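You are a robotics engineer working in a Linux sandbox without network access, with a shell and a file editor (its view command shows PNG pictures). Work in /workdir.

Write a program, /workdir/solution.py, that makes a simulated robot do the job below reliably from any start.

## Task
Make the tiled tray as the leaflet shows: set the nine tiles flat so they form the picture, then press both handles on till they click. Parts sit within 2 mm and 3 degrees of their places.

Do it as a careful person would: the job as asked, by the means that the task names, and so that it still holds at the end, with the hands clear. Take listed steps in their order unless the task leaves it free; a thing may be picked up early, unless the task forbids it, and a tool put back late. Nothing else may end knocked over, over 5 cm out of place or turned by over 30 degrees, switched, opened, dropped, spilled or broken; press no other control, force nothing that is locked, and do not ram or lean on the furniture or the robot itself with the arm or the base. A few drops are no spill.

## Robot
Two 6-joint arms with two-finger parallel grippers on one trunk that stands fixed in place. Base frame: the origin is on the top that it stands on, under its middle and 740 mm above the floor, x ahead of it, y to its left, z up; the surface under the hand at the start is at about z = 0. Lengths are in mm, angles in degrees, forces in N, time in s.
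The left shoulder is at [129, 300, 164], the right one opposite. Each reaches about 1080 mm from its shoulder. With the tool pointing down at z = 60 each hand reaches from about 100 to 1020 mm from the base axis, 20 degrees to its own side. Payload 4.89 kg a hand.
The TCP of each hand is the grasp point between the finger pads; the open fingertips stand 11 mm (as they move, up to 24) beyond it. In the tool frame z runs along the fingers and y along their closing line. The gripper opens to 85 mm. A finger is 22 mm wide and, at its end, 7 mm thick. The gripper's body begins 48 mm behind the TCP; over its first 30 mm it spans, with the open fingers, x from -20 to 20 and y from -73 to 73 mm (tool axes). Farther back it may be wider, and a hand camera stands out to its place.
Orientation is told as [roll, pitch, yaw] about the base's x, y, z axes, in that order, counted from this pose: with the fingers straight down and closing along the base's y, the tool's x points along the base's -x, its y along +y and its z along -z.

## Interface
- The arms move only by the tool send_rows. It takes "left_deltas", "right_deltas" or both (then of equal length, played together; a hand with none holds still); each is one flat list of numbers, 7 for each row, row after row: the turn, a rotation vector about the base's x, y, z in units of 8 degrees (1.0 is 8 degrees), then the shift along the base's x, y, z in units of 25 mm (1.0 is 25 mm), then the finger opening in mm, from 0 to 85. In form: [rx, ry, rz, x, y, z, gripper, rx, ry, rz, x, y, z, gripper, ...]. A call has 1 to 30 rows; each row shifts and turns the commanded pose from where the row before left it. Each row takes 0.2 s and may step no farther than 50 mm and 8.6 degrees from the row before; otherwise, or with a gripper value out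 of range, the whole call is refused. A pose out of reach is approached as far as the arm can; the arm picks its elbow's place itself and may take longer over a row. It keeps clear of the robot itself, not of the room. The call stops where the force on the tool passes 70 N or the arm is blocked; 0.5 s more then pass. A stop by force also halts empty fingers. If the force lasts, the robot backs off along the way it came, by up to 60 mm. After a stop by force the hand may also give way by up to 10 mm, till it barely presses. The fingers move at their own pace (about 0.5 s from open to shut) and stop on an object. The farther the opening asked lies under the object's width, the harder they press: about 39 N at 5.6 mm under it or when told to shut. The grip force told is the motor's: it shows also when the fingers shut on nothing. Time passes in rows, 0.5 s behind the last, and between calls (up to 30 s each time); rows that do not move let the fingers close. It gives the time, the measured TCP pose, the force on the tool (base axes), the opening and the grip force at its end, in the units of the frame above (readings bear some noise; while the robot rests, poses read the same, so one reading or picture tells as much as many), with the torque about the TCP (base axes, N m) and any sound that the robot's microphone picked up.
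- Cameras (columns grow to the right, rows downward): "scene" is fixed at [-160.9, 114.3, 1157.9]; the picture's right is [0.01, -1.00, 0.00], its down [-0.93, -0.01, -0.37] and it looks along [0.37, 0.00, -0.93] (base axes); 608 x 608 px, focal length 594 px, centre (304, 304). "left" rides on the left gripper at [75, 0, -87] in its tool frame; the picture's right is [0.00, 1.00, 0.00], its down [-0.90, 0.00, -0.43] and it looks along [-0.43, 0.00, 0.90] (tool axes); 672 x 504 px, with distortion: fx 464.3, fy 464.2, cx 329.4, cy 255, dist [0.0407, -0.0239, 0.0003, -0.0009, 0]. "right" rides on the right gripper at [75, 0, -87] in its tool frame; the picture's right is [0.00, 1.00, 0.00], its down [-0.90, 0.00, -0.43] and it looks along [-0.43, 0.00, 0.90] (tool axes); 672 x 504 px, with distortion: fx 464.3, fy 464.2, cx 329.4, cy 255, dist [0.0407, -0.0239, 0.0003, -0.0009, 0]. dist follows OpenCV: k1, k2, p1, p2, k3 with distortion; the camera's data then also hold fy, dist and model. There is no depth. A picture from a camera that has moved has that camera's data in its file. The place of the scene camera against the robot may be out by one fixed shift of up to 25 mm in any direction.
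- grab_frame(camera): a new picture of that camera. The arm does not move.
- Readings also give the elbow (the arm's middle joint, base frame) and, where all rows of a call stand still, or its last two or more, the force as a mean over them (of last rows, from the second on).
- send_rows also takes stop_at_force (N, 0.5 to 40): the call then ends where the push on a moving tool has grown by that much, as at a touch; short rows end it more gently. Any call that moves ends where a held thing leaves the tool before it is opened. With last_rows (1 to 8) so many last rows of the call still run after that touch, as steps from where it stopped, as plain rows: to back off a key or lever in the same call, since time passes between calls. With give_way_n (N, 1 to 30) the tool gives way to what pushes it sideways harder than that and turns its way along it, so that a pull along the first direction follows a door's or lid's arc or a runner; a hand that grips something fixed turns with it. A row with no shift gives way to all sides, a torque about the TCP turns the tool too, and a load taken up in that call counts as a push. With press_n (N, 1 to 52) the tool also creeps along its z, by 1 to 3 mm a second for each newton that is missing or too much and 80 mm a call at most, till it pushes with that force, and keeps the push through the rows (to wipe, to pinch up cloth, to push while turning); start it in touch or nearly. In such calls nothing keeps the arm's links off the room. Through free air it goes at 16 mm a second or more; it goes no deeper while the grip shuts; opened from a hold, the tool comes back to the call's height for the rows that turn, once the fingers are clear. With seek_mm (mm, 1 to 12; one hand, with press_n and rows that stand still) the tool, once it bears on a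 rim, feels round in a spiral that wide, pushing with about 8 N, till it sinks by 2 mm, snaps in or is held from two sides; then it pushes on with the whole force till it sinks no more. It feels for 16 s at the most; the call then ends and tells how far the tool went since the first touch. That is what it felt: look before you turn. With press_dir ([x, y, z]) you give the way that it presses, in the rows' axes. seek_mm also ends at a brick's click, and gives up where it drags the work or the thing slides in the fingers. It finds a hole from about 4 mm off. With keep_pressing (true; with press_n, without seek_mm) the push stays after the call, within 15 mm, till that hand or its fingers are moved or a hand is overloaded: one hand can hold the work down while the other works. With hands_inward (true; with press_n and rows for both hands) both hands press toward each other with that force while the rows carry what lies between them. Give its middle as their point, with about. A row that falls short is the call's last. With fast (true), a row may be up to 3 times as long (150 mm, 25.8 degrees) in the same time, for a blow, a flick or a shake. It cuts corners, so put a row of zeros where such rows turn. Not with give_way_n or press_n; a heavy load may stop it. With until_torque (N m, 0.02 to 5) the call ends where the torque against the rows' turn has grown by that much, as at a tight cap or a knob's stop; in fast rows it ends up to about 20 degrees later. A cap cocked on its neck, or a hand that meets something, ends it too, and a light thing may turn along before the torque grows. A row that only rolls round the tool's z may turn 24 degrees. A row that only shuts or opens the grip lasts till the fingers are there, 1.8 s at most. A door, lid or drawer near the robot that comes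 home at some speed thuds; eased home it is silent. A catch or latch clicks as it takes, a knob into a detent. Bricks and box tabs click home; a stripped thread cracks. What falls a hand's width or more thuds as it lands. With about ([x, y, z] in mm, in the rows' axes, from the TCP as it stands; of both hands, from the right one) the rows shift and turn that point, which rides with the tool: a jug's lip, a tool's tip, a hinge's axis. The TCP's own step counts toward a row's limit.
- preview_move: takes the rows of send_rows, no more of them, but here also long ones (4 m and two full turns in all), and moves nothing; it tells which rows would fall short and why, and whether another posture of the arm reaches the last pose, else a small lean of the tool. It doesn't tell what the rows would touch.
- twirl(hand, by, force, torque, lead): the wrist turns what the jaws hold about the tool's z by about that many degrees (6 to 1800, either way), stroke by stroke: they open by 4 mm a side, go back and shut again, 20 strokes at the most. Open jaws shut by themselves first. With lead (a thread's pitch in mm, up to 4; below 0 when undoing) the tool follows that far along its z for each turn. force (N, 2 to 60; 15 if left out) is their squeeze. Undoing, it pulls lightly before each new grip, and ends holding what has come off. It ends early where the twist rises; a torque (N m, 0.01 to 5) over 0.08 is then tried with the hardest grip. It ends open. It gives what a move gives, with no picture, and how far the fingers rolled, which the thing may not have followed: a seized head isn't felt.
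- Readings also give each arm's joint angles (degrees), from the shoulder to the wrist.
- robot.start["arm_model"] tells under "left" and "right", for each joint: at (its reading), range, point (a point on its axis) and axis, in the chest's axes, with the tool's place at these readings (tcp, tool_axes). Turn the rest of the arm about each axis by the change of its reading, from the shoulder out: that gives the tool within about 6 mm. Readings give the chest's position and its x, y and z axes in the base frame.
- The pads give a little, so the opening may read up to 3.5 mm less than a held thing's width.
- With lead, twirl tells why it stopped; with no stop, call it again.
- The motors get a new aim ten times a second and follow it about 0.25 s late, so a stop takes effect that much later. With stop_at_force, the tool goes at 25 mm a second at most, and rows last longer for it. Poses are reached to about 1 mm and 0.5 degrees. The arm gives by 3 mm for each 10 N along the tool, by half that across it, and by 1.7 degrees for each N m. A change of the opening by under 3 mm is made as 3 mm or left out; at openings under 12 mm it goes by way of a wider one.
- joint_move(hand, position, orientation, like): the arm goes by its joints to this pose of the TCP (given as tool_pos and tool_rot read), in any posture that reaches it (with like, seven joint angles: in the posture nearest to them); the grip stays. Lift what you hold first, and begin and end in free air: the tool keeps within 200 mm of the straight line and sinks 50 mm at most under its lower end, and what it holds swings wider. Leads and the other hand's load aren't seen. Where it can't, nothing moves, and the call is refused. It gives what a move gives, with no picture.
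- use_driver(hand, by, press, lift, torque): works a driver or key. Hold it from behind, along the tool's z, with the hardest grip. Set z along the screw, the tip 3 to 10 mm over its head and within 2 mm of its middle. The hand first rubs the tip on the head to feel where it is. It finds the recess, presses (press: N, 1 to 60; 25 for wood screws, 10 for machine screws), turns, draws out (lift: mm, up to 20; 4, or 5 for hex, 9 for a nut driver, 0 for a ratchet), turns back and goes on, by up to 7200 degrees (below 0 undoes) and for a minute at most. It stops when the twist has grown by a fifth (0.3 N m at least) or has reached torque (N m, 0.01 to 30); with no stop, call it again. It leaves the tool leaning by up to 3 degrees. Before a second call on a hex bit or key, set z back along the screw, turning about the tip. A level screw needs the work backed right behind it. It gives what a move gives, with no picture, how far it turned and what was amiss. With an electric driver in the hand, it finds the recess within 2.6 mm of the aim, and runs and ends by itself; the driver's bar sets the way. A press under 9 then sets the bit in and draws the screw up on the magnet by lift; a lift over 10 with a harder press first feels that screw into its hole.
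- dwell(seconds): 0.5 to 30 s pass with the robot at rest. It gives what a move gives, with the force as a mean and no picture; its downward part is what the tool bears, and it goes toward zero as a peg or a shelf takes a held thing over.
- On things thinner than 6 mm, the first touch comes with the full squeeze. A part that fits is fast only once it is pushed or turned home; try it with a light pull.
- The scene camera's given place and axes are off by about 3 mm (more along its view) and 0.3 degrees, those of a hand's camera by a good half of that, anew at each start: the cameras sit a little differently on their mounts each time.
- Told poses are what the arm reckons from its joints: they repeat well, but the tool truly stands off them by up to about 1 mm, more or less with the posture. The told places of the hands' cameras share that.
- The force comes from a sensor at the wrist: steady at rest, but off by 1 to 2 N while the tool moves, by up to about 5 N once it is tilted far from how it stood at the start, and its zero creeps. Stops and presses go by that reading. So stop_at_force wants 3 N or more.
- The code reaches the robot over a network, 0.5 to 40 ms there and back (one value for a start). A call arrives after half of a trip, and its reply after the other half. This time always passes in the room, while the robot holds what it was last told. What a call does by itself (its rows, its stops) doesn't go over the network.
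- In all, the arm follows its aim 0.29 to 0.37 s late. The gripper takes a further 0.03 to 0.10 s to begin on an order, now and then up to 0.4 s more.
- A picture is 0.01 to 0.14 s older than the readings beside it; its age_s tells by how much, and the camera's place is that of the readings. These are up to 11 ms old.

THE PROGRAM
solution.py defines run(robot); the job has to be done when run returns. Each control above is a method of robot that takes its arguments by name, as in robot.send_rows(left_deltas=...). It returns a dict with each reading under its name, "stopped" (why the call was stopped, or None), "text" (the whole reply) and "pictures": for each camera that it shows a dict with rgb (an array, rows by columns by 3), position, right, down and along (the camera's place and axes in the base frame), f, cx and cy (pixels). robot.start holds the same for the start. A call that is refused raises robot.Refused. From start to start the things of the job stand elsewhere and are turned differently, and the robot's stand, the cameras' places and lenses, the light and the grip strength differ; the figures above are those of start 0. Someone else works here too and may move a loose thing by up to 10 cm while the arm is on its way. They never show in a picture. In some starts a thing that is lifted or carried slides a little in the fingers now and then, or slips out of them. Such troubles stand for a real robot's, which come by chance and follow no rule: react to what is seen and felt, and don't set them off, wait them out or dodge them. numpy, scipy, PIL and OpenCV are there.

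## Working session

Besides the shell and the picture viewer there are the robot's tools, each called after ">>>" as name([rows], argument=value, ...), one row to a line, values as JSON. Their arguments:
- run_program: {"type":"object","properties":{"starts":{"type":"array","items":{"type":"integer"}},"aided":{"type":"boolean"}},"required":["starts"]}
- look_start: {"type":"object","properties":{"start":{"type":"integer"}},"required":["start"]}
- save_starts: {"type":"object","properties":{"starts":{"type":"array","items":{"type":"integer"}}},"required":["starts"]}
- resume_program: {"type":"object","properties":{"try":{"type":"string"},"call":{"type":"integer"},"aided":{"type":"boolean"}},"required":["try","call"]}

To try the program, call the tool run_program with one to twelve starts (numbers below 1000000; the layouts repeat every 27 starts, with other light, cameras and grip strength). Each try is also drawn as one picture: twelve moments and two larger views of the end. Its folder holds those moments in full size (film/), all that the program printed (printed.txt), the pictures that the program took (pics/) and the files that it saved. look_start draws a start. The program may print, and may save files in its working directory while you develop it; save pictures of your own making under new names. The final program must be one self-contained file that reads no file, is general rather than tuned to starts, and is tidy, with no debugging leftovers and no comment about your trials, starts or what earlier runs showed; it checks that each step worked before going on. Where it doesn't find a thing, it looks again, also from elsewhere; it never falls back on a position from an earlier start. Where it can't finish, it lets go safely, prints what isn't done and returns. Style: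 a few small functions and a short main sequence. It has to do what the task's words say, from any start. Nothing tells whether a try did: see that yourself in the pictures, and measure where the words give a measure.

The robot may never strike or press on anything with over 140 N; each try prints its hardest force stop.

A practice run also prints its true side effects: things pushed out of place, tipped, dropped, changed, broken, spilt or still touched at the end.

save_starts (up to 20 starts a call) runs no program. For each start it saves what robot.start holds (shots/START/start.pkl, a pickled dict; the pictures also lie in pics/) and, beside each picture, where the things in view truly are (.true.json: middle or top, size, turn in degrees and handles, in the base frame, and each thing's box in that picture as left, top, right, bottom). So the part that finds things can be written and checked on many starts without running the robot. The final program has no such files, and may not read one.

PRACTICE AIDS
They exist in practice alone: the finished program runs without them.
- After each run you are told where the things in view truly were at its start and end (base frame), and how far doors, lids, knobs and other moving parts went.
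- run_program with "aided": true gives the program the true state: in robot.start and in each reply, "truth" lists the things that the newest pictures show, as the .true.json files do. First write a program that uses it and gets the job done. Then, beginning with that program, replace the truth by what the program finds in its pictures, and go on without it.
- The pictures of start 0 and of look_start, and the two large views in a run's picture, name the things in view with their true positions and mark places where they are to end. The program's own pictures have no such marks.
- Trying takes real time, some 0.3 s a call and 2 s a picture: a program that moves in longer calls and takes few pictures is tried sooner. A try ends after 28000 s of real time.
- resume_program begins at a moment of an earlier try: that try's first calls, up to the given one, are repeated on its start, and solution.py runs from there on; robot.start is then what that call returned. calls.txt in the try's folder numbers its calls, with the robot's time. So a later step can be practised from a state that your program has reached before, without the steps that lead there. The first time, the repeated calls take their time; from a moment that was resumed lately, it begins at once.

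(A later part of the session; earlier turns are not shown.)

```bash
cd /workdir && ls && cat build.sh exp.sh && cat src/a_head.py src/b_vision.py
```

```text
art.png
asm.py
build.sh
cal9.pkl
col.py
dev.py
exp.sh
explib.py
full.py
lay.py
lay2.py
layouts.pkl
pics
runs
shots
solution.py
src
start0
t1.py
t10.py
t11.py
t12.py
t13.py
t14.py
t15.py
t2.py
t3.py
t4.py
t5.py
t6.py
t7.py
t8.py
t9.py
vis.py
x1.py
x2.py
cd /workdir
cat src/a_head.py src/b_vision.py src/c_arm.py src/d_cell.py src/e_job.py > solution.py
if [ "$1" != final ]; then cat src/z_debug.py >> solution.py; fi
python3 -c "exec(open('solution.py').read())"
cd /workdir; sh build.sh; cat >> solution.py <<'F'

def resume_arm(robot,name):
    st=dict(robot.start); 
    if 'arm_model' not in st: st['arm_model']={n:{'point':[[60,s*420,0]]} for n,s in (('left',1),('right',-1))}
    return Arm(robot,name,st)
def say(arm,tag=''): print(tag,'t',arm.readings['t'],arm.pose,'gap',arm.gap,'F',arm.reading('force'),'T',arm.reading('wrist_torque'))
F
cat $1 >> solution.py
"""Make the tiled tray: set the nine picture tiles into the board, then press on both handles.

Lengths are in mm and angles in degrees.  Things have 4 x 4 frames in the robot's base frame.
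A hand pose is [x, y, z, yaw, pitch]: the fingers' closing line always stays level.
"""
import collections
import itertools

import cv2
import numpy as np
from scipy.spatial.transform import Rotation

# The parts.  A tile's frame is the middle of its face, with x to the picture's right.  The
# board's is the middle of its underside, with x along it.  A handle's lies midway between its
# feet, with x along the bar and z up the posts.
TILE, TILE_HEIGHT, PITCH = 50.0, 10.0, 54.5
BOARD, BOARD_TOP, RIB_TOP = np.array([244.0, 188.0]), 14.0, 18.0
PEG_X, PEG_TOP = 107.0, 24.0
POST_X, POST_RADIUS, BAR, HANDLE_HEIGHT = 42.0, 9.0, np.array([108.0, 14.0, 13.0]), 42.0

# Column and row of each tile.  The rows go in the leaflet's order, each with its ends first,
# which leaves the fingers the most room.
CELLS = {"sun": (-1, 1), "swallow": (1, 1), "flag": (0, 1),
         "foresail": (-1, 0), "lighthouse": (1, 0), "mainsail": (0, 0),
         "sardine": (-1, -1), "wave": (1, -1), "hull": (0, -1)}
HANDLES = ["first handle", "second handle"]
PARTS = [*CELLS, *HANDLES]

TABLE_COLOUR = np.array([112.0, 138.0, 106.0])


# ---------------------------------------------------------------- frames and fitting

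def frame(x=0.0, y=0.0, z=0.0, yaw=0.0, pitch=0.0, roll=0.0):
    result = np.eye(4)
    result[:3, :3] = Rotation.from_euler("xyz", [roll, pitch, yaw], degrees=True).as_matrix()
    result[:3, 3] = x, y, z
    return result


def apply(place, points):
    return np.asarray(points, float) @ place[:3, :3].T + place[:3, 3]


def wrap(angle):
    return (angle + 180) % 360 - 180


def yaw_of(place):
    return np.degrees(np.arctan2(place[1, 0], place[0, 0]))


def tilt_of(place):
    return np.degrees(np.arccos(np.clip(place[2, 2], -1, 1)))


def apart(a, b):
    """Level distance between two frames."""
    return np.linalg.norm(a[:2, 3] - b[:2, 3])


def near(a, b, distance, angle):
    return apart(a, b) < distance and abs(wrap(yaw_of(a) - yaw_of(b))) < angle


def corners(low, high):
    return np.array(list(itertools.product(*zip(low, high))), float)


def grid(xs, ys, z=0.0):
    x, y = np.meshgrid(xs, ys)
    return np.stack([x, y, np.full(x.shape, z)], -1)


def nudged(place, step):
    """A frame shifted and turned about its own origin: x, y, z, yaw, pitch, roll in base axes."""
    result = frame(0, 0, 0, *step[3:]) @ place
    result[:3, 3] = place[:3, 3] + step[:3]
    return result


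FLAT, FREE = [0, 1, 3], [0, 1, 2, 3, 4, 5]


def solve(residuals, count, probe=0.2, rounds=8):
    """Gauss-Newton from zero for `count` unknowns."""
    x = np.zeros(count)
    for _ in range(rounds):
        slopes = np.stack([residuals(x + d) - residuals(x - d) for d in np.eye(count) * probe], 1)
        step = np.linalg.lstsq(slopes / (2 * probe), -residuals(x), rcond=1e-4)[0]
        x += np.clip(step, -5, 5)
        if np.abs(step).max() < probe / 8:
            break
    return x


def refine(place, residuals, axes, probe=0.2):
    """The frame near `place`, moved only along `axes`, with the least squared residuals."""
    spread = np.eye(6)[axes]
    return nudged(place, solve(lambda x: residuals(nudged(place, x @ spread)), len(axes), probe) @ spread)


def blur(image, sigma):
    return cv2.GaussianBlur(image, (0, 0), sigma)


def fill_hull(image, pixels, value):
    points = np.round(np.clip(pixels, -9000, 9000) * 16).astype(np.int32)
    cv2.fillConvexPoly(image, cv2.convexHull(points), value, shift=4)


# ---------------------------------------------------------------- pictures

CAMERA_AT, CAMERA_LEAN = np.array([75.0, 0.0, -87.0]), 25.5
MOUNTING = frame(*CAMERA_AT, pitch=-CAMERA_LEAN) @ frame(yaw=90)


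def tip_length(opening):
    """How far the fingertips stand beyond the TCP."""
    return np.interp(opening, [0, 18, 35, 50, 60, 70, 85], [23.8, 24.0, 22.9, 20.8, 18.8, 16.3, 11.0])


def finger_boxes(opening):
    """One finger as boxes in the tool frame, each as its low and its high corner."""
    tip, pad = tip_length(opening), opening / 2
    return [((-11, pad, tip - 40), (11, pad + 7, tip)),
            ((-11, pad, tip - 40), (11, pad + 15, tip - 14)),
            ((-19, pad, tip - 70), (19, pad + 30, tip - 38))]


class View:
    """A picture from a hand camera, with its colours scaled so that the table looks standard."""

    def __init__(self, picture, tool, opening, mounting):
        self.tool, self.camera = tool, tool @ mounting
        self.focal = np.array([picture["f"], picture.get("fy", picture["f"])])
        self.centre = np.array([picture["cx"], picture["cy"]])
        self.dist = np.array(picture.get("dist", np.zeros(5)), float)
        self.rgb = picture["rgb"].astype(np.float32)
        red, green, blue = cv2.split(blur(self.rgb, 1))
        table = (green > 1.04 * red) & (green > 1.1 * blue) & (green > 50)
        if table.mean() > 0.01:
            self.rgb *= TABLE_COLOUR / np.median(self.rgb[table], 0)
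        red, green, blue = cv2.split(blur(self.rgb, 0.8))
        self.green = np.float32((red < 0.93 * green) & (blue < 0.91 * green) & (green > 35))
        self.wood = np.float32((red > 1.08 * green) & (green > 1.18 * blue) & (green > 35))
        self.blue = np.clip((blue - np.maximum(red, green)) / (blue + 15) / 0.16 - 0.6, 0, 1)
        self.open = np.ones_like(self.green)
        for box, side in itertools.product(finger_boxes(opening), (1, -1)):
            self.hide(apply(tool, corners(*box) * [1, side, 1]))

    def project(self, points):
        local = (points - self.camera[:3, 3]) @ self.camera[:3, :3]
        flat = np.clip(local[..., :2] / np.maximum(local[..., 2:], 1), -1.3, 1.3)
        x, y = flat[..., 0], flat[..., 1]
        k1, k2, p1, p2, k3 = self.dist
        r = x * x + y * y
        gain = 1 + r * (k1 + r * (k2 + r * k3))
        bent = [x * gain + 2 * p1 * x * y + p2 * (r + 2 * x * x), y * gain + 2 * p2 * x * y + p1 * (r + 2 * y * y)]
        return np.stack(bent, -1) * self.focal + self.centre

    def on_level(self, pixels, z, camera=None):
        """Where the rays through these pixels meet the height z."""
        camera = self.camera if camera is None else camera
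        flat = (np.reshape(pixels, (-1, 1, 2)) - self.centre) / self.focal
        flat = cv2.undistortPoints(flat, np.eye(3), self.dist)[:, 0]
        rays = np.c_[flat, np.ones(len(flat))] @ camera[:3, :3].T
        return camera[:3, 3] + rays * ((z - camera[2, 3]) / np.minimum(rays[:, 2], -0.05))[:, None]

    def sample(self, image, points):
        """The image's values at a grid of points in space; zero outside the picture."""
        return cv2.remap(image, np.float32(self.project(points)), None, cv2.INTER_LINEAR)

    def hide(self, points):
        """Mark what a convex body covers in the picture as not seen."""
        fill_hull(self.open, self.project(points), 0)

    def pixel_size(self, place):
        return np.linalg.norm(place[:3, 3] - self.camera[:3, 3]) / self.focal[0]


# The table as a map: rows run along y, columns along x.
MAP_STEP, MAP_ORIGIN = 2.0, np.array([-200.0, -900.0])
MAP_POINTS = grid(np.arange(MAP_ORIGIN[0], 860, MAP_STEP), np.arange(MAP_ORIGIN[1], 900, MAP_STEP))


def on_map(points):
    return (np.asarray(points)[..., :2] - MAP_ORIGIN) / MAP_STEP


# ---------------------------------------------------------------- finding tiles

ART_SCALE, ART_HALF = 8, 85


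def draw_picture():
    """The leaflet's picture over the whole board, x to the right and y downward from its middle."""
    white, sky, navy, yellow, red = (220, 212, 198), (160, 175, 198), (42, 66, 135), (220, 175, 40), (200, 62, 40)
    art = np.full((2 * ART_HALF * ART_SCALE,) * 2 + (3,), white, np.uint8)

    def shape(colour, points):
        pixels = (np.reshape(points, (-1, 2)) + ART_HALF) * ART_SCALE - 0.5
        cv2.fillPoly(art, [np.round(pixels * 16).astype(np.int32)], colour, shift=4)

    def stroke(colour, width, points):
        points = np.reshape(points, (-1, 2))
        along = np.gradient(points, axis=0)
        side = along[:, ::-1] * [1, -1] / np.linalg.norm(along, axis=1)[:, None] * width / 2
        shape(colour, np.r_[points + side, (points - side)[::-1]])

    def disc(colour, x, y, radius):
        turn = np.linspace(0, 2 * np.pi, 40)
        shape(colour, np.c_[x + radius * np.cos(turn), y + radius * np.sin(turn)])

    def wave(start, end, y, height, period, crest):
        x = np.linspace(start, end, 200)
        return np.c_[x, y - height * np.cos(2 * np.pi * (x - crest) / period)]

    shape(sky, np.r_[wave(-80, 80, 22.9, 2.3, 23.6, 6.2), [(80, 80), (-80, 80)]])
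    disc(yellow, -50.8, -50.8, 9.6)
    for turn in np.radians(np.arange(0, 360, 30)):
        stroke(yellow, 1.9, np.outer([12.2, 18.5], [np.cos(turn), np.sin(turn)]) - 50.8)
    shape(sky, [-8, -42.7, -58.7, 19.4, -8, 19.4])
    stroke(navy, 1.1, [-8, -42.7, -58.7, 19.4])
    stroke(navy, 1.1, [-58.7, 19.4, -8, 19.4])
    shape(navy, [-1.5, -49.1, 36.1, 19.3, -1.5, 19.3])
    stroke(navy, 1.9, [-4.7, -66.9, -4.7, 27])
    shape(red, [-4.7, -66.7, 16, -61.3, -4.7, -55.7])
    bird = np.array([(0, 0), (3, -4), (9.7, -3), (3, 0), (2, 8.8), (0, 4.8)])
    for x, y, size in (42.7, -59.7, 1), (57.2, -43.2, 0.76):
        shape(navy, np.r_[bird, bird[::-1] * [-1, 1]] * size + [x, y])
    shape(navy, [40.6, 27, 45.9, 16.3, 75, 12.9, 75, 27])
    for colour, top, bottom, narrow, wide in ((navy, -23.2, -17.6, 0, 5.7), (yellow, -17.6, -11.1, 3.2, 3.2),
                                              (red, -11.1, -1.7, 3.9, 4.8), (red, 5.1, 16.4, 5.4, 6.5)):
        shape(colour, [55.5 - narrow, top, 55.5 + narrow, top, 55.5 + wide, bottom, 55.5 - wide, bottom])
    shape(yellow, [-51.3, 27, 37.2, 27, 21, 48.8, -23.8, 48.8])
    stroke(navy, 1.9, [-45.8, 31.5, 32.8, 33.7])
    for x in -12.9, 0, 12.9:
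        disc(navy, x, 40.8, 2.2)
    fish = np.array([(-67.6, 0), (-64.5, 2.5), (-60, 4.2), (-55, 4.6), (-48, 3.5), (-38.5, 0.6), (-32.8, 4.6), (-35.2, 0)])
    shape(navy, np.r_[fish, fish[::-1] * [1, -1]] + [0, 57.1])
    disc(white, -63.5, 56.8, 1.2)
    stroke(white, 0.9, [-57.4, 58.1, -41, 57.6])
    stroke(white, 0.9, [-60, 54.2, -58.9, 57.1, -60, 60])
    for start, y in (36, 45.7), (27, 55.5), (-19.5, 65.2):
        stroke(navy, 1.3, wave(start, 71.9, y, 2, 18.6, 44.3))
    for colour, inner in (yellow, 73.3), (navy, 75.2):
        edge = round((ART_HALF - inner) * ART_SCALE)
        art[:edge] = art[-edge:] = art[:, :edge] = art[:, -edge:] = colour
    return blur(art.astype(np.float32), 1.5)


PICTURE = draw_picture()


def tile_face(name, points, art=PICTURE):
    """The colours of a tile's face at a grid of points in its own frame."""
    pixels = ((points[..., :2] + np.array(CELLS[name]) * PITCH) * [1, -1] + ART_HALF) * ART_SCALE - 0.5
    return cv2.remap(art, np.float32(pixels), None, cv2.INTER_LINEAR)


FACE_GRID = grid(np.arange(-24, 24.1, 0.5), np.arange(-24, 24.1, 0.5))


def pattern(colours, seen, size):
    """A patch without its shadows and gloss: fine less coarse blur, scaled by its local strength."""
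    def mean(image, sigma):
        return np.atleast_3d(blur(image * seen[..., None], sigma)) / (blur(seen, sigma)[..., None] + 1e-3)

    band = mean(colours, size) - mean(colours, 2 * size)
    strength = np.sqrt(mean((band * band).mean(2, keepdims=True), 3 * size) + 9)
    return (band * seen[..., None] / strength)[::2, ::2].ravel()


def fit_tile(view, name, place, axes):
    """Lay the tile's face over the picture.  Gives its frame and a score of up to 1."""
    face = blur(tile_face(name, FACE_GRID), max(0.3, 1.8 * view.pixel_size(place)))
    for size, free in (4, FLAT), (1.5, axes):
        seen = np.float32(view.sample(view.open, apply(place, FACE_GRID)) > 0.99)
        if seen.mean() < 0.6:
            return place, 0.0

        def shown(at):
            return pattern(view.sample(view.rgb, apply(at, FACE_GRID)), seen, size)

        model = pattern(face, seen, size)
        place = refine(place, lambda at: shown(at) - model, free)
    found = shown(place)
    return place, float(found @ model / (np.linalg.norm(found) * np.linalg.norm(model) + 1e-6))


def score_of(fit):
    return fit[1]


def fit_any_tile(view, name, place):
    """As fit_tile, at the height and tilt expected unless the picture clearly shows others."""
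    flat, score = fit_tile(view, name, place, FLAT)
    if not 0.3 < score < 0.93:
        return flat, score
    free, better = fit_tile(view, name, flat, FREE)
    return (free, better) if better > score + 0.08 and -5 < free[2, 3] - place[2, 3] < 45 else (flat, score)


def unit_rows(patches):
    patches = (patches - patches.mean(1, keepdims=True)).reshape(len(patches), -1)
    return patches / (np.linalg.norm(patches, axis=1, keepdims=True) + 1e-6)


DISC = np.array([(x, y) for x in range(-11, 12) for y in range(-11, 12) if x * x + y * y <= 130])
TURNS = np.arange(0, 360, 7.5)


def turned_faces():
    """Every tile's face in every turn, sampled on a disc of map cells."""
    art, disc = blur(PICTURE, 1.5 * ART_SCALE), np.c_[DISC * MAP_STEP, np.zeros(len(DISC))]
    points = np.array([apply(frame(yaw=-turn), disc) for turn in TURNS])
    return {name: unit_rows(tile_face(name, points, art)) for name in CELLS}


FACES = turned_faces()


def find_tiles(view, names):
    """The named tiles that the view shows face up: {name: (frame, score)}."""
    level = MAP_POINTS + [0, 0, TILE_HEIGHT]
    colours = blur(view.sample(view.rgb, level), 0.6)
    red, _, blue = cv2.split(cv2.blur(colours, (19, 19)))
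    solid = cv2.blur(view.sample(view.open * (1 - view.green), level), (19, 19)) > 0.93
    solid &= (blue > np.maximum(red / 2, 60)) & (level[..., 0] < 640)
    rows, columns = np.nonzero(solid[12:-12, 12:-12])
    if not len(rows):
        return {}
    rows, columns = rows + 12, columns + 12
    patches = unit_rows(colours[rows[:, None] + DISC[:, 1], columns[:, None] + DISC[:, 0]])
    found = {}
    for name in names:
        match = patches @ FACES[name].T
        best, spot = match.max(0), match.argmax(0)
        peaks = (best >= np.maximum(np.roll(best, 1), np.roll(best, -1))) & (best > max(0.6, best.max() - 0.15))
        fits = [fit_tile(view, name, frame(*level[rows[spot[k]], columns[spot[k]]], TURNS[k]), FLAT)
                for k in [k for k in np.argsort(-best) if peaks[k]][:4]]
        found[name] = fit_any_tile(view, name, max(fits, key=score_of)[0]) if fits else (None, 0)
    return {name: fit for name, fit in found.items() if fit[1] > TILE_SCORE}


TILE_SCORE = 0.75


# ---------------------------------------------------------------- finding the board

def board_edges(view, place, reach):
    """Points of the board's top edge against the table: their pixels, and their edges' normals."""
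    eye = apply(np.linalg.inv(place), view.camera[:3, 3])
    redness = view.rgb[..., 0] - view.rgb[..., 1]
    offsets = np.arange(-reach - 2, reach + 2.01, 0.2)
    pixels, normals = [np.zeros((0, 2))], [np.zeros((0, 3))]
    for normal in np.array([(1, 0, 0), (-1, 0, 0), (0, 1, 0), (0, -1, 0)]):
        along = normal[[1, 0, 2]]
        depth, length = abs(normal[:2]) @ BOARD / 2, abs(along[:2]) @ BOARD / 2
        if eye @ normal > depth - 3:
            continue
        line = np.arange(-length + 6, length - 5, 1.0)[:, None] * along + normal * depth + [0, 0, BOARD_TOP]
        points = apply(place, line[:, None] + offsets[:, None] * normal)
        drop = -np.gradient(blur(view.sample(redness, points), 3), axis=1)
        green, wood, seen = (view.sample(mask, points) for mask in (view.green, view.wood, view.open))
        for i in range(0, len(line), 3):
            k = 10 + drop[i, 10:-10].argmax()
            near = slice(k - 10, k + 11)
            if green[i, k + 10] > 0.5 and wood[i, k - 10] > 0.5 and seen[i, near].min() > 0.99:
                weights = np.maximum(drop[i, near] - drop[i, k] / 3, 1e-9)
                pixels.append(view.project(weights @ points[i, near] / weights.sum())[None])
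                normals.append(normal[None])
    return np.concatenate(pixels), np.concatenate(normals)


def edge_misfit(view, place, edges, camera=None):
    pixels, normals = edges
    points = apply(np.linalg.inv(place), view.on_level(pixels, BOARD_TOP, camera))
    return (points * normals).sum(1) - abs(normals[:, :2]) @ BOARD / 2


def fit_board(view, place, reach=8):
    """The board's frame from its outline, with the edge points that agree with it."""
    for reach, tolerance in (reach, 3), (3, 1.5):
        edges = board_edges(view, place, reach)
        if len(edges[0]) < 12:
            break
        errors, start = np.zeros(len(edges[0])), place
        for _ in range(3):
            weights = 1 / np.sqrt(1 + (errors / (tolerance / 3)) ** 2)
            place = refine(place, lambda at: np.r_[weights * edge_misfit(view, at, edges),
                                                   0.2 * (at - start)[:2, 3]], FLAT)
            errors = edge_misfit(view, place, edges)
        edges = tuple(part[abs(errors) < tolerance] for part in edges)
    return place, edges


def fit_mounting(views, board):
    """The camera's frame in the tool's and the board's frame that suit all views, or None."""
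    def unpack(x):
        return mounting @ frame(*x[:3], *x[3:6] / 8), nudged(board, [*x[6:8], 0, x[8] / 2, 0, 0])

    def misfit(x):
        mount, place = unpack(x)
        return np.concatenate([edge_misfit(view, place, edges, view.tool @ mount) for view, edges in shots])

    mounting = MOUNTING
    for reach in 12, 4, 3:
        for view in views:
            view.camera = view.tool @ mounting
        shots = [(view, fit_board(view, board, reach)[1]) for view in views]
        if sum(len(edges[0]) > 40 for _, edges in shots) < 3:
            return None
        weights = 1
        for _ in range(3):
            x = solve(lambda x: np.r_[weights * misfit(x), 0.4 * x[:6]], 9)
            errors = misfit(x)
            weights = 1 / np.sqrt(1 + (errors / 0.5) ** 2)
        mounting, board = unpack(x)
    return (mounting, board) if np.percentile(abs(errors), 90) < 0.7 else None


def find_board(wood, green, like):
    """Where the maps show a wooden rectangle with table all round it, turned most like a given frame."""
    wood, green = (cv2.resize(np.float32(mask), None, fx=0.5, fy=0.5, interpolation=cv2.INTER_AREA)
                   for mask in (wood, green))
    points, best = grid(np.arange(-180, 181, 2 * MAP_STEP), np.arange(-180, 181, 2 * MAP_STEP)), (0, None)
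    for yaw in yaw_of(like) + np.arange(-90, 90, 3):
        outside = (abs(apply(frame(yaw=-yaw), points)[..., :2]) - BOARD / 2).max(-1)
        rim, ring = np.float32((outside < 0) & (outside > -12)), np.float32((outside > 0) & (outside < 16))
        score = (cv2.filter2D(wood, -1, rim / rim.sum()) + cv2.filter2D(green, -1, ring / ring.sum())) / 2
        row, column = np.unravel_index(score.argmax(), score.shape)
        if score[row, column] > best[0]:
            best = score[row, column], frame(*MAP_POINTS[2 * row, 2 * column] + [1, 1, 0], yaw)
    return best[1] if best[0] > 0.75 else None


def pocket(name):
    """The frame of a seated tile in the board's."""
    return frame(*np.array(CELLS[name]) * PITCH, BOARD_TOP + TILE_HEIGHT)


def tile_body(place):
    return apply(place, corners((-TILE / 2, -TILE / 2, -TILE_HEIGHT), (TILE / 2, TILE / 2, 0)))


# ---------------------------------------------------------------- finding handles

def handle_parts():
    """The handle as convex bodies: its bar, and each post with its taper."""
    turn = np.linspace(0, 2 * np.pi, 24, endpoint=False)
    under = HANDLE_HEIGHT - BAR[2]
    inner = corners([*(1.5 - BAR[:2] / 2), under + 1.5], [*(BAR[:2] / 2 - 1.5), HANDLE_HEIGHT - 1.5])
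    rounding = corners((-1, -1, -1), (1, 1, 1)) * 0.87
    bar = (inner[:, None] + np.r_[rounding, 1.5 * np.eye(3), -1.5 * np.eye(3)]).reshape(-1, 3)
    post = np.concatenate([np.c_[radius * np.cos(turn), radius * np.sin(turn), np.full(24, z)]
                           for radius, z in ((POST_RADIUS, 0), (POST_RADIUS, 13.5), (6, under))])
    return [bar, post + [POST_X, 0, 0], post - [POST_X, 0, 0]]


HANDLE_PARTS = handle_parts()

# How a handle can rest on the table, about the middle of its outline.
RESTS = {"standing": frame(),
         "lying": frame(0, 0, 8.45, roll=94) @ frame(z=-HANDLE_HEIGHT / 2),
         "upside down": frame(z=HANDLE_HEIGHT, roll=180)}


def rest_of(place):
    return min(RESTS, key=lambda rest: abs(RESTS[rest][2, 2] - place[2, 2]))


def handle_body(place):
    return apply(place, np.concatenate(HANDLE_PARTS))


def fit_handle(view, place, axes, widths=(4.0, 1.2, 0.5)):
    """Lay the handle's outline over the blue in the picture.  Gives its frame and a score of up to 1."""
    size = view.pixel_size(place)
    for width in widths:
        pixels, sigma = view.project(handle_body(place)), max(width / size, 1)
        low = np.maximum(pixels.min(0) - 4 * sigma - 4, 0).astype(int)
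        high = np.minimum(pixels.max(0) + 4 * sigma + 4, view.blue.shape[::-1]).astype(int)
        if (high - low).min() < 10:
            return place, 0.0
        window = slice(low[1], high[1]), slice(low[0], high[0])

        def outline(at):
            fine = np.zeros((high - low)[::-1] * 3, np.uint8)
            for part in HANDLE_PARTS:
                fill_hull(fine, (view.project(apply(at, part)) - low) * 3 + 1, 255)
            return np.float32(cv2.resize(fine, tuple(high - low), interpolation=cv2.INTER_AREA)) / 255

        zone = view.open[window] * (blur(outline(place), sigma + 1) > 0.002)
        blue = cv2.morphologyEx(view.blue[window], cv2.MORPH_CLOSE, np.ones((3, 3)))
        skip = int(sigma)
        place = refine(place, lambda at: blur((outline(at) - blue) * zone, sigma)[::skip, ::skip].ravel(),
                       axes, probe=width / 2)
    model = outline(place)
    whole = (model * zone).sum() > 0.5 * model.sum() > 0
    return place, float(whole * (np.minimum(model, blue) * zone).sum() / ((np.maximum(model, blue) * zone).sum() + 1))


HANDLE_SCORE = 0.8


def find_handles(view):
    """The handles that the view shows whole and resting on the table: [(frame, score)]."""
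    level = MAP_POINTS + [0, 0, 15]
    blue = np.uint8(view.sample(view.blue * view.open, level) > 0.5)
    found = []
    for contour in cv2.findContours(blue, cv2.RETR_EXTERNAL, cv2.CHAIN_APPROX_NONE)[0]:
        centre, size, angle = cv2.minAreaRect(contour)
        if not (85 < max(size) * MAP_STEP < 170 and 8 < min(size) * MAP_STEP < 75):
            continue
        x, y = np.array(centre) * MAP_STEP + MAP_ORIGIN
        yaw = angle + (90 if size[1] > size[0] else 0)
        fits = [fit_handle(view, frame(x, y, 0, yaw + turn) @ RESTS[rest], FLAT)
                for rest, turn in (("standing", 0), ("lying", 0), ("lying", 180), ("upside down", 0))]
        found.append(max(fits, key=score_of))
    return [fit for fit in found if fit[1] > HANDLE_SCORE]
```

```bash
cd /workdir && cat src/c_arm.py src/d_cell.py
```

```text
# ---------------------------------------------------------------- arms

FINGERS_DOWN = np.diag([-1.0, 1.0, -1.0, 1.0])
WRIST_BACK, WRIST_ASIDE, WRIST_LINK = 242.0, 134.0, 100.0


class Setback(Exception):
    """A step did not work; the job looks again and retries."""


def tool_frame(pose):
    return frame(*pose) @ FINGERS_DOWN


def hand_pose(tool):
    yaw, pitch = np.arctan2(-tool[0, 1], tool[1, 1]), np.arctan2(tool[2, 0], -tool[2, 2])
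    return np.r_[tool[:3, 3], np.degrees([yaw, pitch])]


def raised(pose, height):
    return pose + [0, 0, height, 0, 0]


def backed(pose, distance):
    """The pose drawn back along the fingers."""
    return pose - np.r_[tool_frame(pose)[:3, 2], 0, 0] * distance


def aimed(point, distance, yaw, pitch):
    """The pose that has a point in the middle of the hand camera's picture."""
    eye = np.asarray(point) - tool_frame([0, 0, 0, yaw, pitch - CAMERA_LEAN])[:3, 2] * distance
    return np.r_[eye - apply(tool_frame([0, 0, 0, yaw, pitch]), CAMERA_AT), yaw, pitch]


def filled(low, high, spacing=7):
    axes = [np.linspace(a, b, int(np.ceil((b - a) / spacing)) + 1) for a, b in zip(low, high)]
    return np.array(list(itertools.product(*axes)))


def hand_points(opening):
    """Points that fill the fingers, the gripper's body, the camera and the wrist, in the tool frame."""
    finger = np.concatenate([filled(*box) for box in finger_boxes(opening)])
    shaft = filled((-50, -50, -290), (50, 50, -80), 12.5)
    shaft = shaft[np.hypot(*shaft[:, :2].T) <= np.where(shaft[:, 2] < -150, 50, 38)]
    return np.r_[finger, finger * [1, -1, 1], filled((-20, -73, -78), (20, 73, -48), 15), shaft,
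                 filled(CAMERA_AT - 24, CAMERA_AT + 24, 16)]


def subdivided(path, step, turn=8.0):
    poses = [path[0]]
    for a, b in zip(path, path[1:]):
        count = max(np.linalg.norm(b[:3] - a[:3]) / step, np.linalg.norm(b[3:] - a[3:]) / turn, 1)
        poses += list(np.linspace(a, b, int(np.ceil(count)) + 1)[1:])
    return poses


class Arm:
    def __init__(self, robot, name, readings):
        self.robot, self.name, self.readings = robot, name, readings
        self.side = 1 if name == "left" else -1
        self.base = np.add(readings["arm_model"][name]["point"][0], readings["chest position"])[:2]
        self.opening, self.mounting, self.load, self.parked = 85.0, None, None, False

    def reading(self, what):
        return np.array(self.readings[f"{self.name}_{what}"], float)

    @property
    def tool(self):
        return frame(*self.reading("tool_pos"), *self.reading("tool_rot")[::-1]) @ FINGERS_DOWN

    @property
    def pose(self):
        joints = self.reading("joint angles")
        return self.wound(hand_pose(self.tool), self.side * (joints[-1] - joints[0]))

    @property
    def gap(self):
        return float(self.reading("finger_gap"))

    def wrist(self, pose):
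        """Bearing and distance of the wrist from the arm's base."""
        x, y = backed(pose, WRIST_BACK)[:2] - self.base
        return self.side * (wrap(self.side * np.degrees(np.arctan2(y, x)) - 20) + 20), np.hypot(x, y)

    def heading(self, pose):
        """The way the arm points, which is the yaw at which the last joint is in its middle."""
        bearing, distance = self.wrist(pose)
        return bearing + self.side * np.degrees(np.arcsin(WRIST_ASIDE / max(distance, WRIST_ASIDE)))

    def wound(self, pose, yaw=None):
        """The same pose with its yaw counted from another one, by default from the arm's heading."""
        yaw = self.heading(pose) if yaw is None else yaw
        return np.r_[pose[:3], yaw + wrap(pose[3] - yaw), pose[4]]

    def twist(self, pose):
        return abs(wrap(pose[3] - self.heading(pose)))

    def may_reach(self, pose):
        return 235 < self.wrist(pose)[1] < 900 and self.twist(pose) < 168

    def around(self, bearing, distance, z, yaw, pitch):
        """The pose that has the wrist at this bearing and distance from the arm's base."""
        wrist = self.base + distance * np.array([np.cos(np.radians(bearing)), np.sin(np.radians(bearing))])
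        return np.r_[backed(np.r_[wrist, 0, yaw, pitch], -WRIST_BACK)[:2], z, yaw, pitch]

    def upright(self, outward, distance, z):
        """Fingers down and untwisted, at a bearing counted outward from straight ahead."""
        pose = self.around(self.side * outward, distance, z, 0, 0)
        return np.r_[pose[:3], self.heading(pose), 0]

    def arc(self, start, goal):
        """Poses that swing the wrist round the arm's base."""
        a, b = (np.r_[self.wrist(pose), pose[2:]] for pose in (start, goal))
        count = int(np.clip(max(abs(b - a)[[0, 3, 4]] / [20, 45, 20]) + 2, 2, 8))
        return [self.around(*between) for between in np.linspace(a, b, count)[1:]]

    def wrist_points(self, pose):
        """Points under the joint housing that stands off the wrist."""
        heading = np.radians(self.heading(pose))
        outward = self.side * np.array([-np.sin(heading), np.cos(heading), 0])
        link = self.side * np.cross(outward, tool_frame(pose)[:3, 2])
        joint = backed(pose, WRIST_BACK)[:3] + WRIST_LINK * link / np.linalg.norm(link)
        return (joint + np.outer([0, 60, 127], outward)[:, None] + corners((-35, -35, -50), (35, 35, 0))).reshape(-1, 3)

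    def rows(self, path):
        tools = [self.tool] + [tool_frame(pose) for pose in path]
        return [[*Rotation.from_matrix(b[:3, :3] @ a[:3, :3].T).as_rotvec(degrees=True) / 8,
                 *(b - a)[:3, 3] / 25, self.opening] for a, b in zip(tools, tools[1:])]

    def can_follow(self, path):
        try:
            reply = self.robot.preview_move(**{f"{self.name}_deltas": np.ravel(self.rows(path)).tolist()})
        except self.robot.Refused:
            return False
        return "fall short" not in reply["text"]

    def send(self, rows, **options):
        """Play rows; tells whether they were stopped."""
        self.parked = False
        for i in range(0, len(rows), 30):
            deltas = np.ravel(rows[i:i + 30]).tolist()
            self.readings = self.robot.send_rows(**{f"{self.name}_deltas": deltas}, **options)
            if self.readings["stopped"]:
                return True
        return False

    def still(self, count):
        return [[0, 0, 0, 0, 0, 0, self.opening]] * count

    def follow(self, path, step=45.0):
        stopped = self.send(self.rows(subdivided([self.pose, *path], step)[1:]) + self.still(1))
        if stopped or np.linalg.norm(self.pose[:3] - path[-1][:3]) > 15:
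            raise Setback(f"the {self.name} arm stopped on its way: {self.readings['stopped']}")

    def settle(self, pose, within=0.3):
        """Go to a pose nearby, and correct what the joints fell short."""
        for _ in range(5):
            self.follow([pose], step=15)
            if np.linalg.norm(self.pose[:3] - pose[:3]) < within:
                break

    def feel(self, pose, force=4.0, step=1.5):
        """Creep toward a pose; tells whether something was touched."""
        return self.send(self.rows(subdivided([self.pose, pose], step)[1:]), stop_at_force=force)

    def grip(self, opening):
        self.opening = float(opening)
        self.send(self.still(3))

    def look(self):
        picture = self.robot.grab_frame(camera=self.name)["pictures"][self.name]
        return View(picture, self.tool, self.gap, MOUNTING if self.mounting is None else self.mounting)


# ---------------------------------------------------------------- the bench

HIGH = 370.0

# Bearings outward from straight ahead, and distances from an arm's base, to look down from.
SURVEY = [(30, 320), (-15, 340), (-45, 520), (-70, 320)]
WIDER_SURVEY = [(70, 300), (20, 540), (-15, 520), (-45, 250), (-60, 640), (-85, 450), (-95, 280)]

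# What a hand holds: the part, the tool's frame in the part's, its width, and the pose it was taken in.
Load = collections.namedtuple("Load", "name held width origin")


def body(name, place):
    return handle_body(place) if name in HANDLES else tile_body(place)


def board_body(place):
    return apply(place, corners([*-BOARD / 2, 0], [*BOARD / 2, PEG_TOP]))


def middle(name, place):
    return place @ frame(z=HANDLE_HEIGHT / 2) if name in HANDLES else place


def load_points(name, held):
    """Points that fill a held part, in the tool frame."""
    if name in HANDLES:
        return apply(np.linalg.inv(held), filled((-54, -9, 0), (54, 9, HANDLE_HEIGHT), 14))
    return apply(np.linalg.inv(held), filled((-25, -25, -TILE_HEIGHT), (25, 25, 0), 12.5))


def fit_part(view, name, place):
    """A part's frame near the one expected, or None if the view doesn't show it there."""
    if name in HANDLES:
        found, score = fit_handle(view, place, FLAT)
        return found if score > HANDLE_SCORE else None
    found, score = fit_any_tile(view, name, place)
    return found if score > (0.55 if near(found, place, 6, 4) else TILE_SCORE) else None


class Bench:
    """What is known of the table and the parts on it, and the arms' ways among them."""

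    def __init__(self, robot):
        self.arms = [Arm(robot, name, robot.start) for name in ("right", "left")]
        self.loose = {}      # frames of the parts that lie about
        self.fitted = {}     # frames of the parts that are in place, in the board's frame
        self.lost = {}       # frames at which parts or the board were last seen, where that is in doubt
        self.board, self.measured_by = None, None
        self.green = np.zeros(MAP_POINTS.shape[:2], bool)
        self.bare = np.uint8(MAP_POINTS[..., 0] < 200)

    def heights(self, margin, without=()):
        """A map of how high things stand.  What isn't known to be low is taken for tall."""
        bare = cv2.morphologyEx(self.bare | self.green, cv2.MORPH_CLOSE, np.ones((13, 13), np.uint8))
        inside = cv2.distanceTransform(1 - bare, cv2.DIST_L2, 3) * MAP_STEP
        heights = np.minimum(inside * (2.0 if margin < 8 else 6.0), 275)
        heights[MAP_POINTS[..., 0] > max(MAP_POINTS[self.green][:, 0].max(initial=0), 650)] = 2000
        bodies = {name: body(name, place) for name, place in self.loose.items()}
        if self.board is not None:
            bodies.update({name: body(name, self.board @ seat) for name, seat in self.fitted.items()},
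                          board=board_body(self.board))
        for name in sorted(bodies.keys() - without, key=lambda name: bodies[name][:, 2].max()):
            fill_hull(heights, on_map(bodies[name]), bodies[name][:, 2].max())
        for centre, radius in [(arm.base, 84) for arm in self.arms] + [((0, 0), 52)]:
            cv2.circle(heights, tuple(on_map(centre).astype(int).tolist()), int(radius / MAP_STEP), 50, -1)
        size = 2 * int(margin / MAP_STEP) + 1
        return cv2.dilate(heights, cv2.getStructuringElement(cv2.MORPH_ELLIPSE, (size, size)))

    def mark_bare(self, points):
        around = points[:, None] + corners((-30, -30, 0), (30, 30, 0))
        fill_hull(self.bare, on_map(around.reshape(-1, 3)), 1)

    def clear(self, arm, path, heights, points):
        """Whether points that ride with the tool, and the wrist, pass over everything on the map."""
        for pose in subdivided(path, 10):
            world = np.r_[apply(tool_frame(pose), points), arm.wrist_points(pose)]
            column, row = np.clip(np.round(on_map(world)).astype(int), 0, np.array(heights.shape[::-1]) - 1).T
            if (world[:, 2] < np.where(heights[row, column] > 0, heights[row, column] + 3, -3)).any():
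                return False
        return True

    def ways(self, arm, start, goal, heights, points):
        """Clear paths between two poses, lowest and shortest first."""
        for detour, lift in itertools.product((False, True), (0, 25, 60, 150, 300)):
            z = min(min(start[2], goal[2]) + lift, HIGH)
            stops = [raised(pose, max(z - pose[2], 0)) for pose in (start, goal)]
            if detour:
                stops.insert(1, arm.upright(-25, 400, max(stops[0][2], stops[1][2])))
            path = [stops[0]] + [pose for a, b in zip(stops, stops[1:]) for pose in arm.arc(a, b)] + [goal]
            if self.clear(arm, path, heights, points):
                yield path

    def travel(self, arm, goals):
        """Take the hand to the first of these poses that it can get to; tells whether it did."""
        heights, points = self.heights(5), hand_points(arm.opening)
        if arm.load:
            points = np.r_[hand_points(arm.load.width), load_points(arm.load.name, arm.load.held)]
        for goal in filter(arm.may_reach, goals):
            for path in self.ways(arm, arm.pose, arm.wound(goal), heights, points):
                if arm.can_follow(path):
                    arm.follow(path)
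                    return True
        return False

    def park(self, arm):
        if not arm.parked:
            arm.parked = self.travel(arm, [arm.upright(outward, 480, HIGH) for outward in (125, 90, 50)])

    def use(self, arm):
        """Swing the other arm back, out of this one's way."""
        self.park(self.arms[1 - self.arms.index(arm)])

    def free_first(self):
        return sorted(self.arms, key=lambda arm: arm.parked)

    def look_down(self, arm, point, distance, turn=0):
        """A view of a point from above, or None if the arm can't get there."""
        heading, arm.opening = arm.heading(np.r_[point, 0, 0]) + turn, 85.0
        poses = [aimed(point, distance, heading + aside, pitch)
                 for pitch, aside in itertools.product((CAMERA_LEAN, 0), (0, -arm.side * 50, arm.side * 50))]
        if not any(map(arm.may_reach, poses)):
            return None
        self.use(arm)
        return arm.look() if self.travel(arm, poses) else None

    def take_in(self, view, scores):
        """Note the bare table and the loose parts that a view shows."""
        self.green |= view.sample(view.green * view.open, MAP_POINTS) > 0.8
        for name, seat in self.fitted.items():
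            if self.board is not None:
                view.hide(body(name, self.board @ seat))
        for name, (place, score) in find_tiles(view, CELLS.keys() - self.fitted).items():
            view.hide(tile_body(place))
            self.note(name, place, score, scores)
        handles = [name for name in HANDLES if name not in self.fitted]
        for place, score in find_handles(view) if handles else []:
            same = [name for name in handles if name in self.loose
                    and apart(middle(name, place), middle(name, self.loose[name])) < 40]
            unknown = [name for name in handles if name not in self.loose]
            self.note((same + unknown + sorted(handles, key=scores.__getitem__))[0], place, score, scores)

    def note(self, name, place, score, scores):
        if score > scores[name]:
            self.loose[name], scores[name] = place, score
            self.mark_bare(body(name, place))

    def doubt(self, name):
        """Have a part, or the board, looked for again."""
        if name in self.loose:
            self.lost[name] = self.loose.pop(name)
        elif name in self.fitted:
            self.lost[name] = self.board @ self.fitted.pop(name)
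        elif name == "board" and self.board is not None:
            self.lost[name], self.board, self.measured_by = self.board, None, None

    def missing(self):
        return ["board"] * (self.board is None) + [name for name in PARTS if name not in {**self.loose, **self.fitted}]

    def lookouts(self):
        """Arm, point, distance and turn for views: where things were last seen, then all over the table."""
        for name in self.missing():
            if name in self.lost:
                point = [*middle(name, self.lost[name])[:2, 3], 0]
                for arm, turn in itertools.product(self.free_first(), (0, 100)):
                    if name in self.missing():
                        yield arm, point, 430 if name == "board" else 300, turn
        for spots in SURVEY, WIDER_SURVEY:
            for arm, (outward, distance) in itertools.product(self.free_first(), spots):
                if self.missing() or (spots is SURVEY and not self.lost):
                    yield arm, [*arm.upright(outward, distance, 0)[:2], 0], 460, 0

    def survey(self):
        """Look for whatever is missing."""
        scores, maps = collections.defaultdict(float), np.zeros((2, *self.green.shape), bool)
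        for lookout in self.lookouts():
            view = self.look_down(*lookout)
            if view:
                maps |= [view.sample(mask * view.open, MAP_POINTS + [0, 0, BOARD_TOP]) > 0.6
                         for mask in (view.wood, view.green)]
                if self.board is None:
                    self.board = find_board(*maps, self.lost.get("board", frame(yaw=-90)))
                self.take_in(view, scores)
        if self.board is None:
            raise Setback("the board isn't to be seen")
        self.mark_bare(board_body(self.board))

    def calibrate(self, arm):
        """Find how the hand's camera truly sits, from views of the board from several sides."""
        centre = self.board[:3, 3] + [0, 0, BOARD_TOP]
        heading, views, arm.opening = arm.heading(np.r_[centre, 0, 0]), [], 85.0
        for distance, turn, pitch in (300, 0, 25), (290, 95, 25), (210, 140, 0), (210, 0, 5), (210, -140, 0), (290, -95, 25):
            poses = [aimed(centre, distance + more, heading + turn * part, pitch) for more in (0, 60) for part in (1, 0.6)]
            if self.travel(arm, poses):
                views.append(arm.look())
        found = fit_mounting(views, self.board)
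        if not found:
            self.doubt("board")
            raise Setback("the views of the board don't agree")
        (arm.mounting, self.board), self.measured_by = found, arm

    def measure_board(self, arm, turn=0):
        """Fix the board's place as this arm sees it from above, and give that view."""
        self.use(arm)
        if arm.mounting is None:
            self.calibrate(arm)
        view = self.look_down(arm, self.board[:3, 3], 310, turn)
        if view is None:
            raise Setback("the board can't be looked at")
        board, edges = fit_board(view, self.board)
        if len(np.unique(edges[1], axis=0)) < 3 or len(edges[0]) < 120:
            self.doubt("board")
            raise Setback("the board isn't where it was")
        self.board, self.measured_by = board, arm
        return view

    def inspect(self):
        """Check from above, from more sides if need be, that all fitted parts are in their places."""
        unseen = dict(self.fitted)
        for turn in 0, 100, -100:
            view = self.measure_board(self.measured_by or self.free_first()[0], turn)
            places = {name: fit_part(view, name, self.board @ seat) for name, seat in unseen.items()}
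            unseen = {name: unseen[name] for name, place in places.items()
                      if place is None or not near(place, self.board @ unseen[name], 1.9, 2.8)}
            if not unseen:
                return
        for name in unseen:
            self.doubt(name)
        raise Setback(f"out of place: {', '.join(unseen)}")
```

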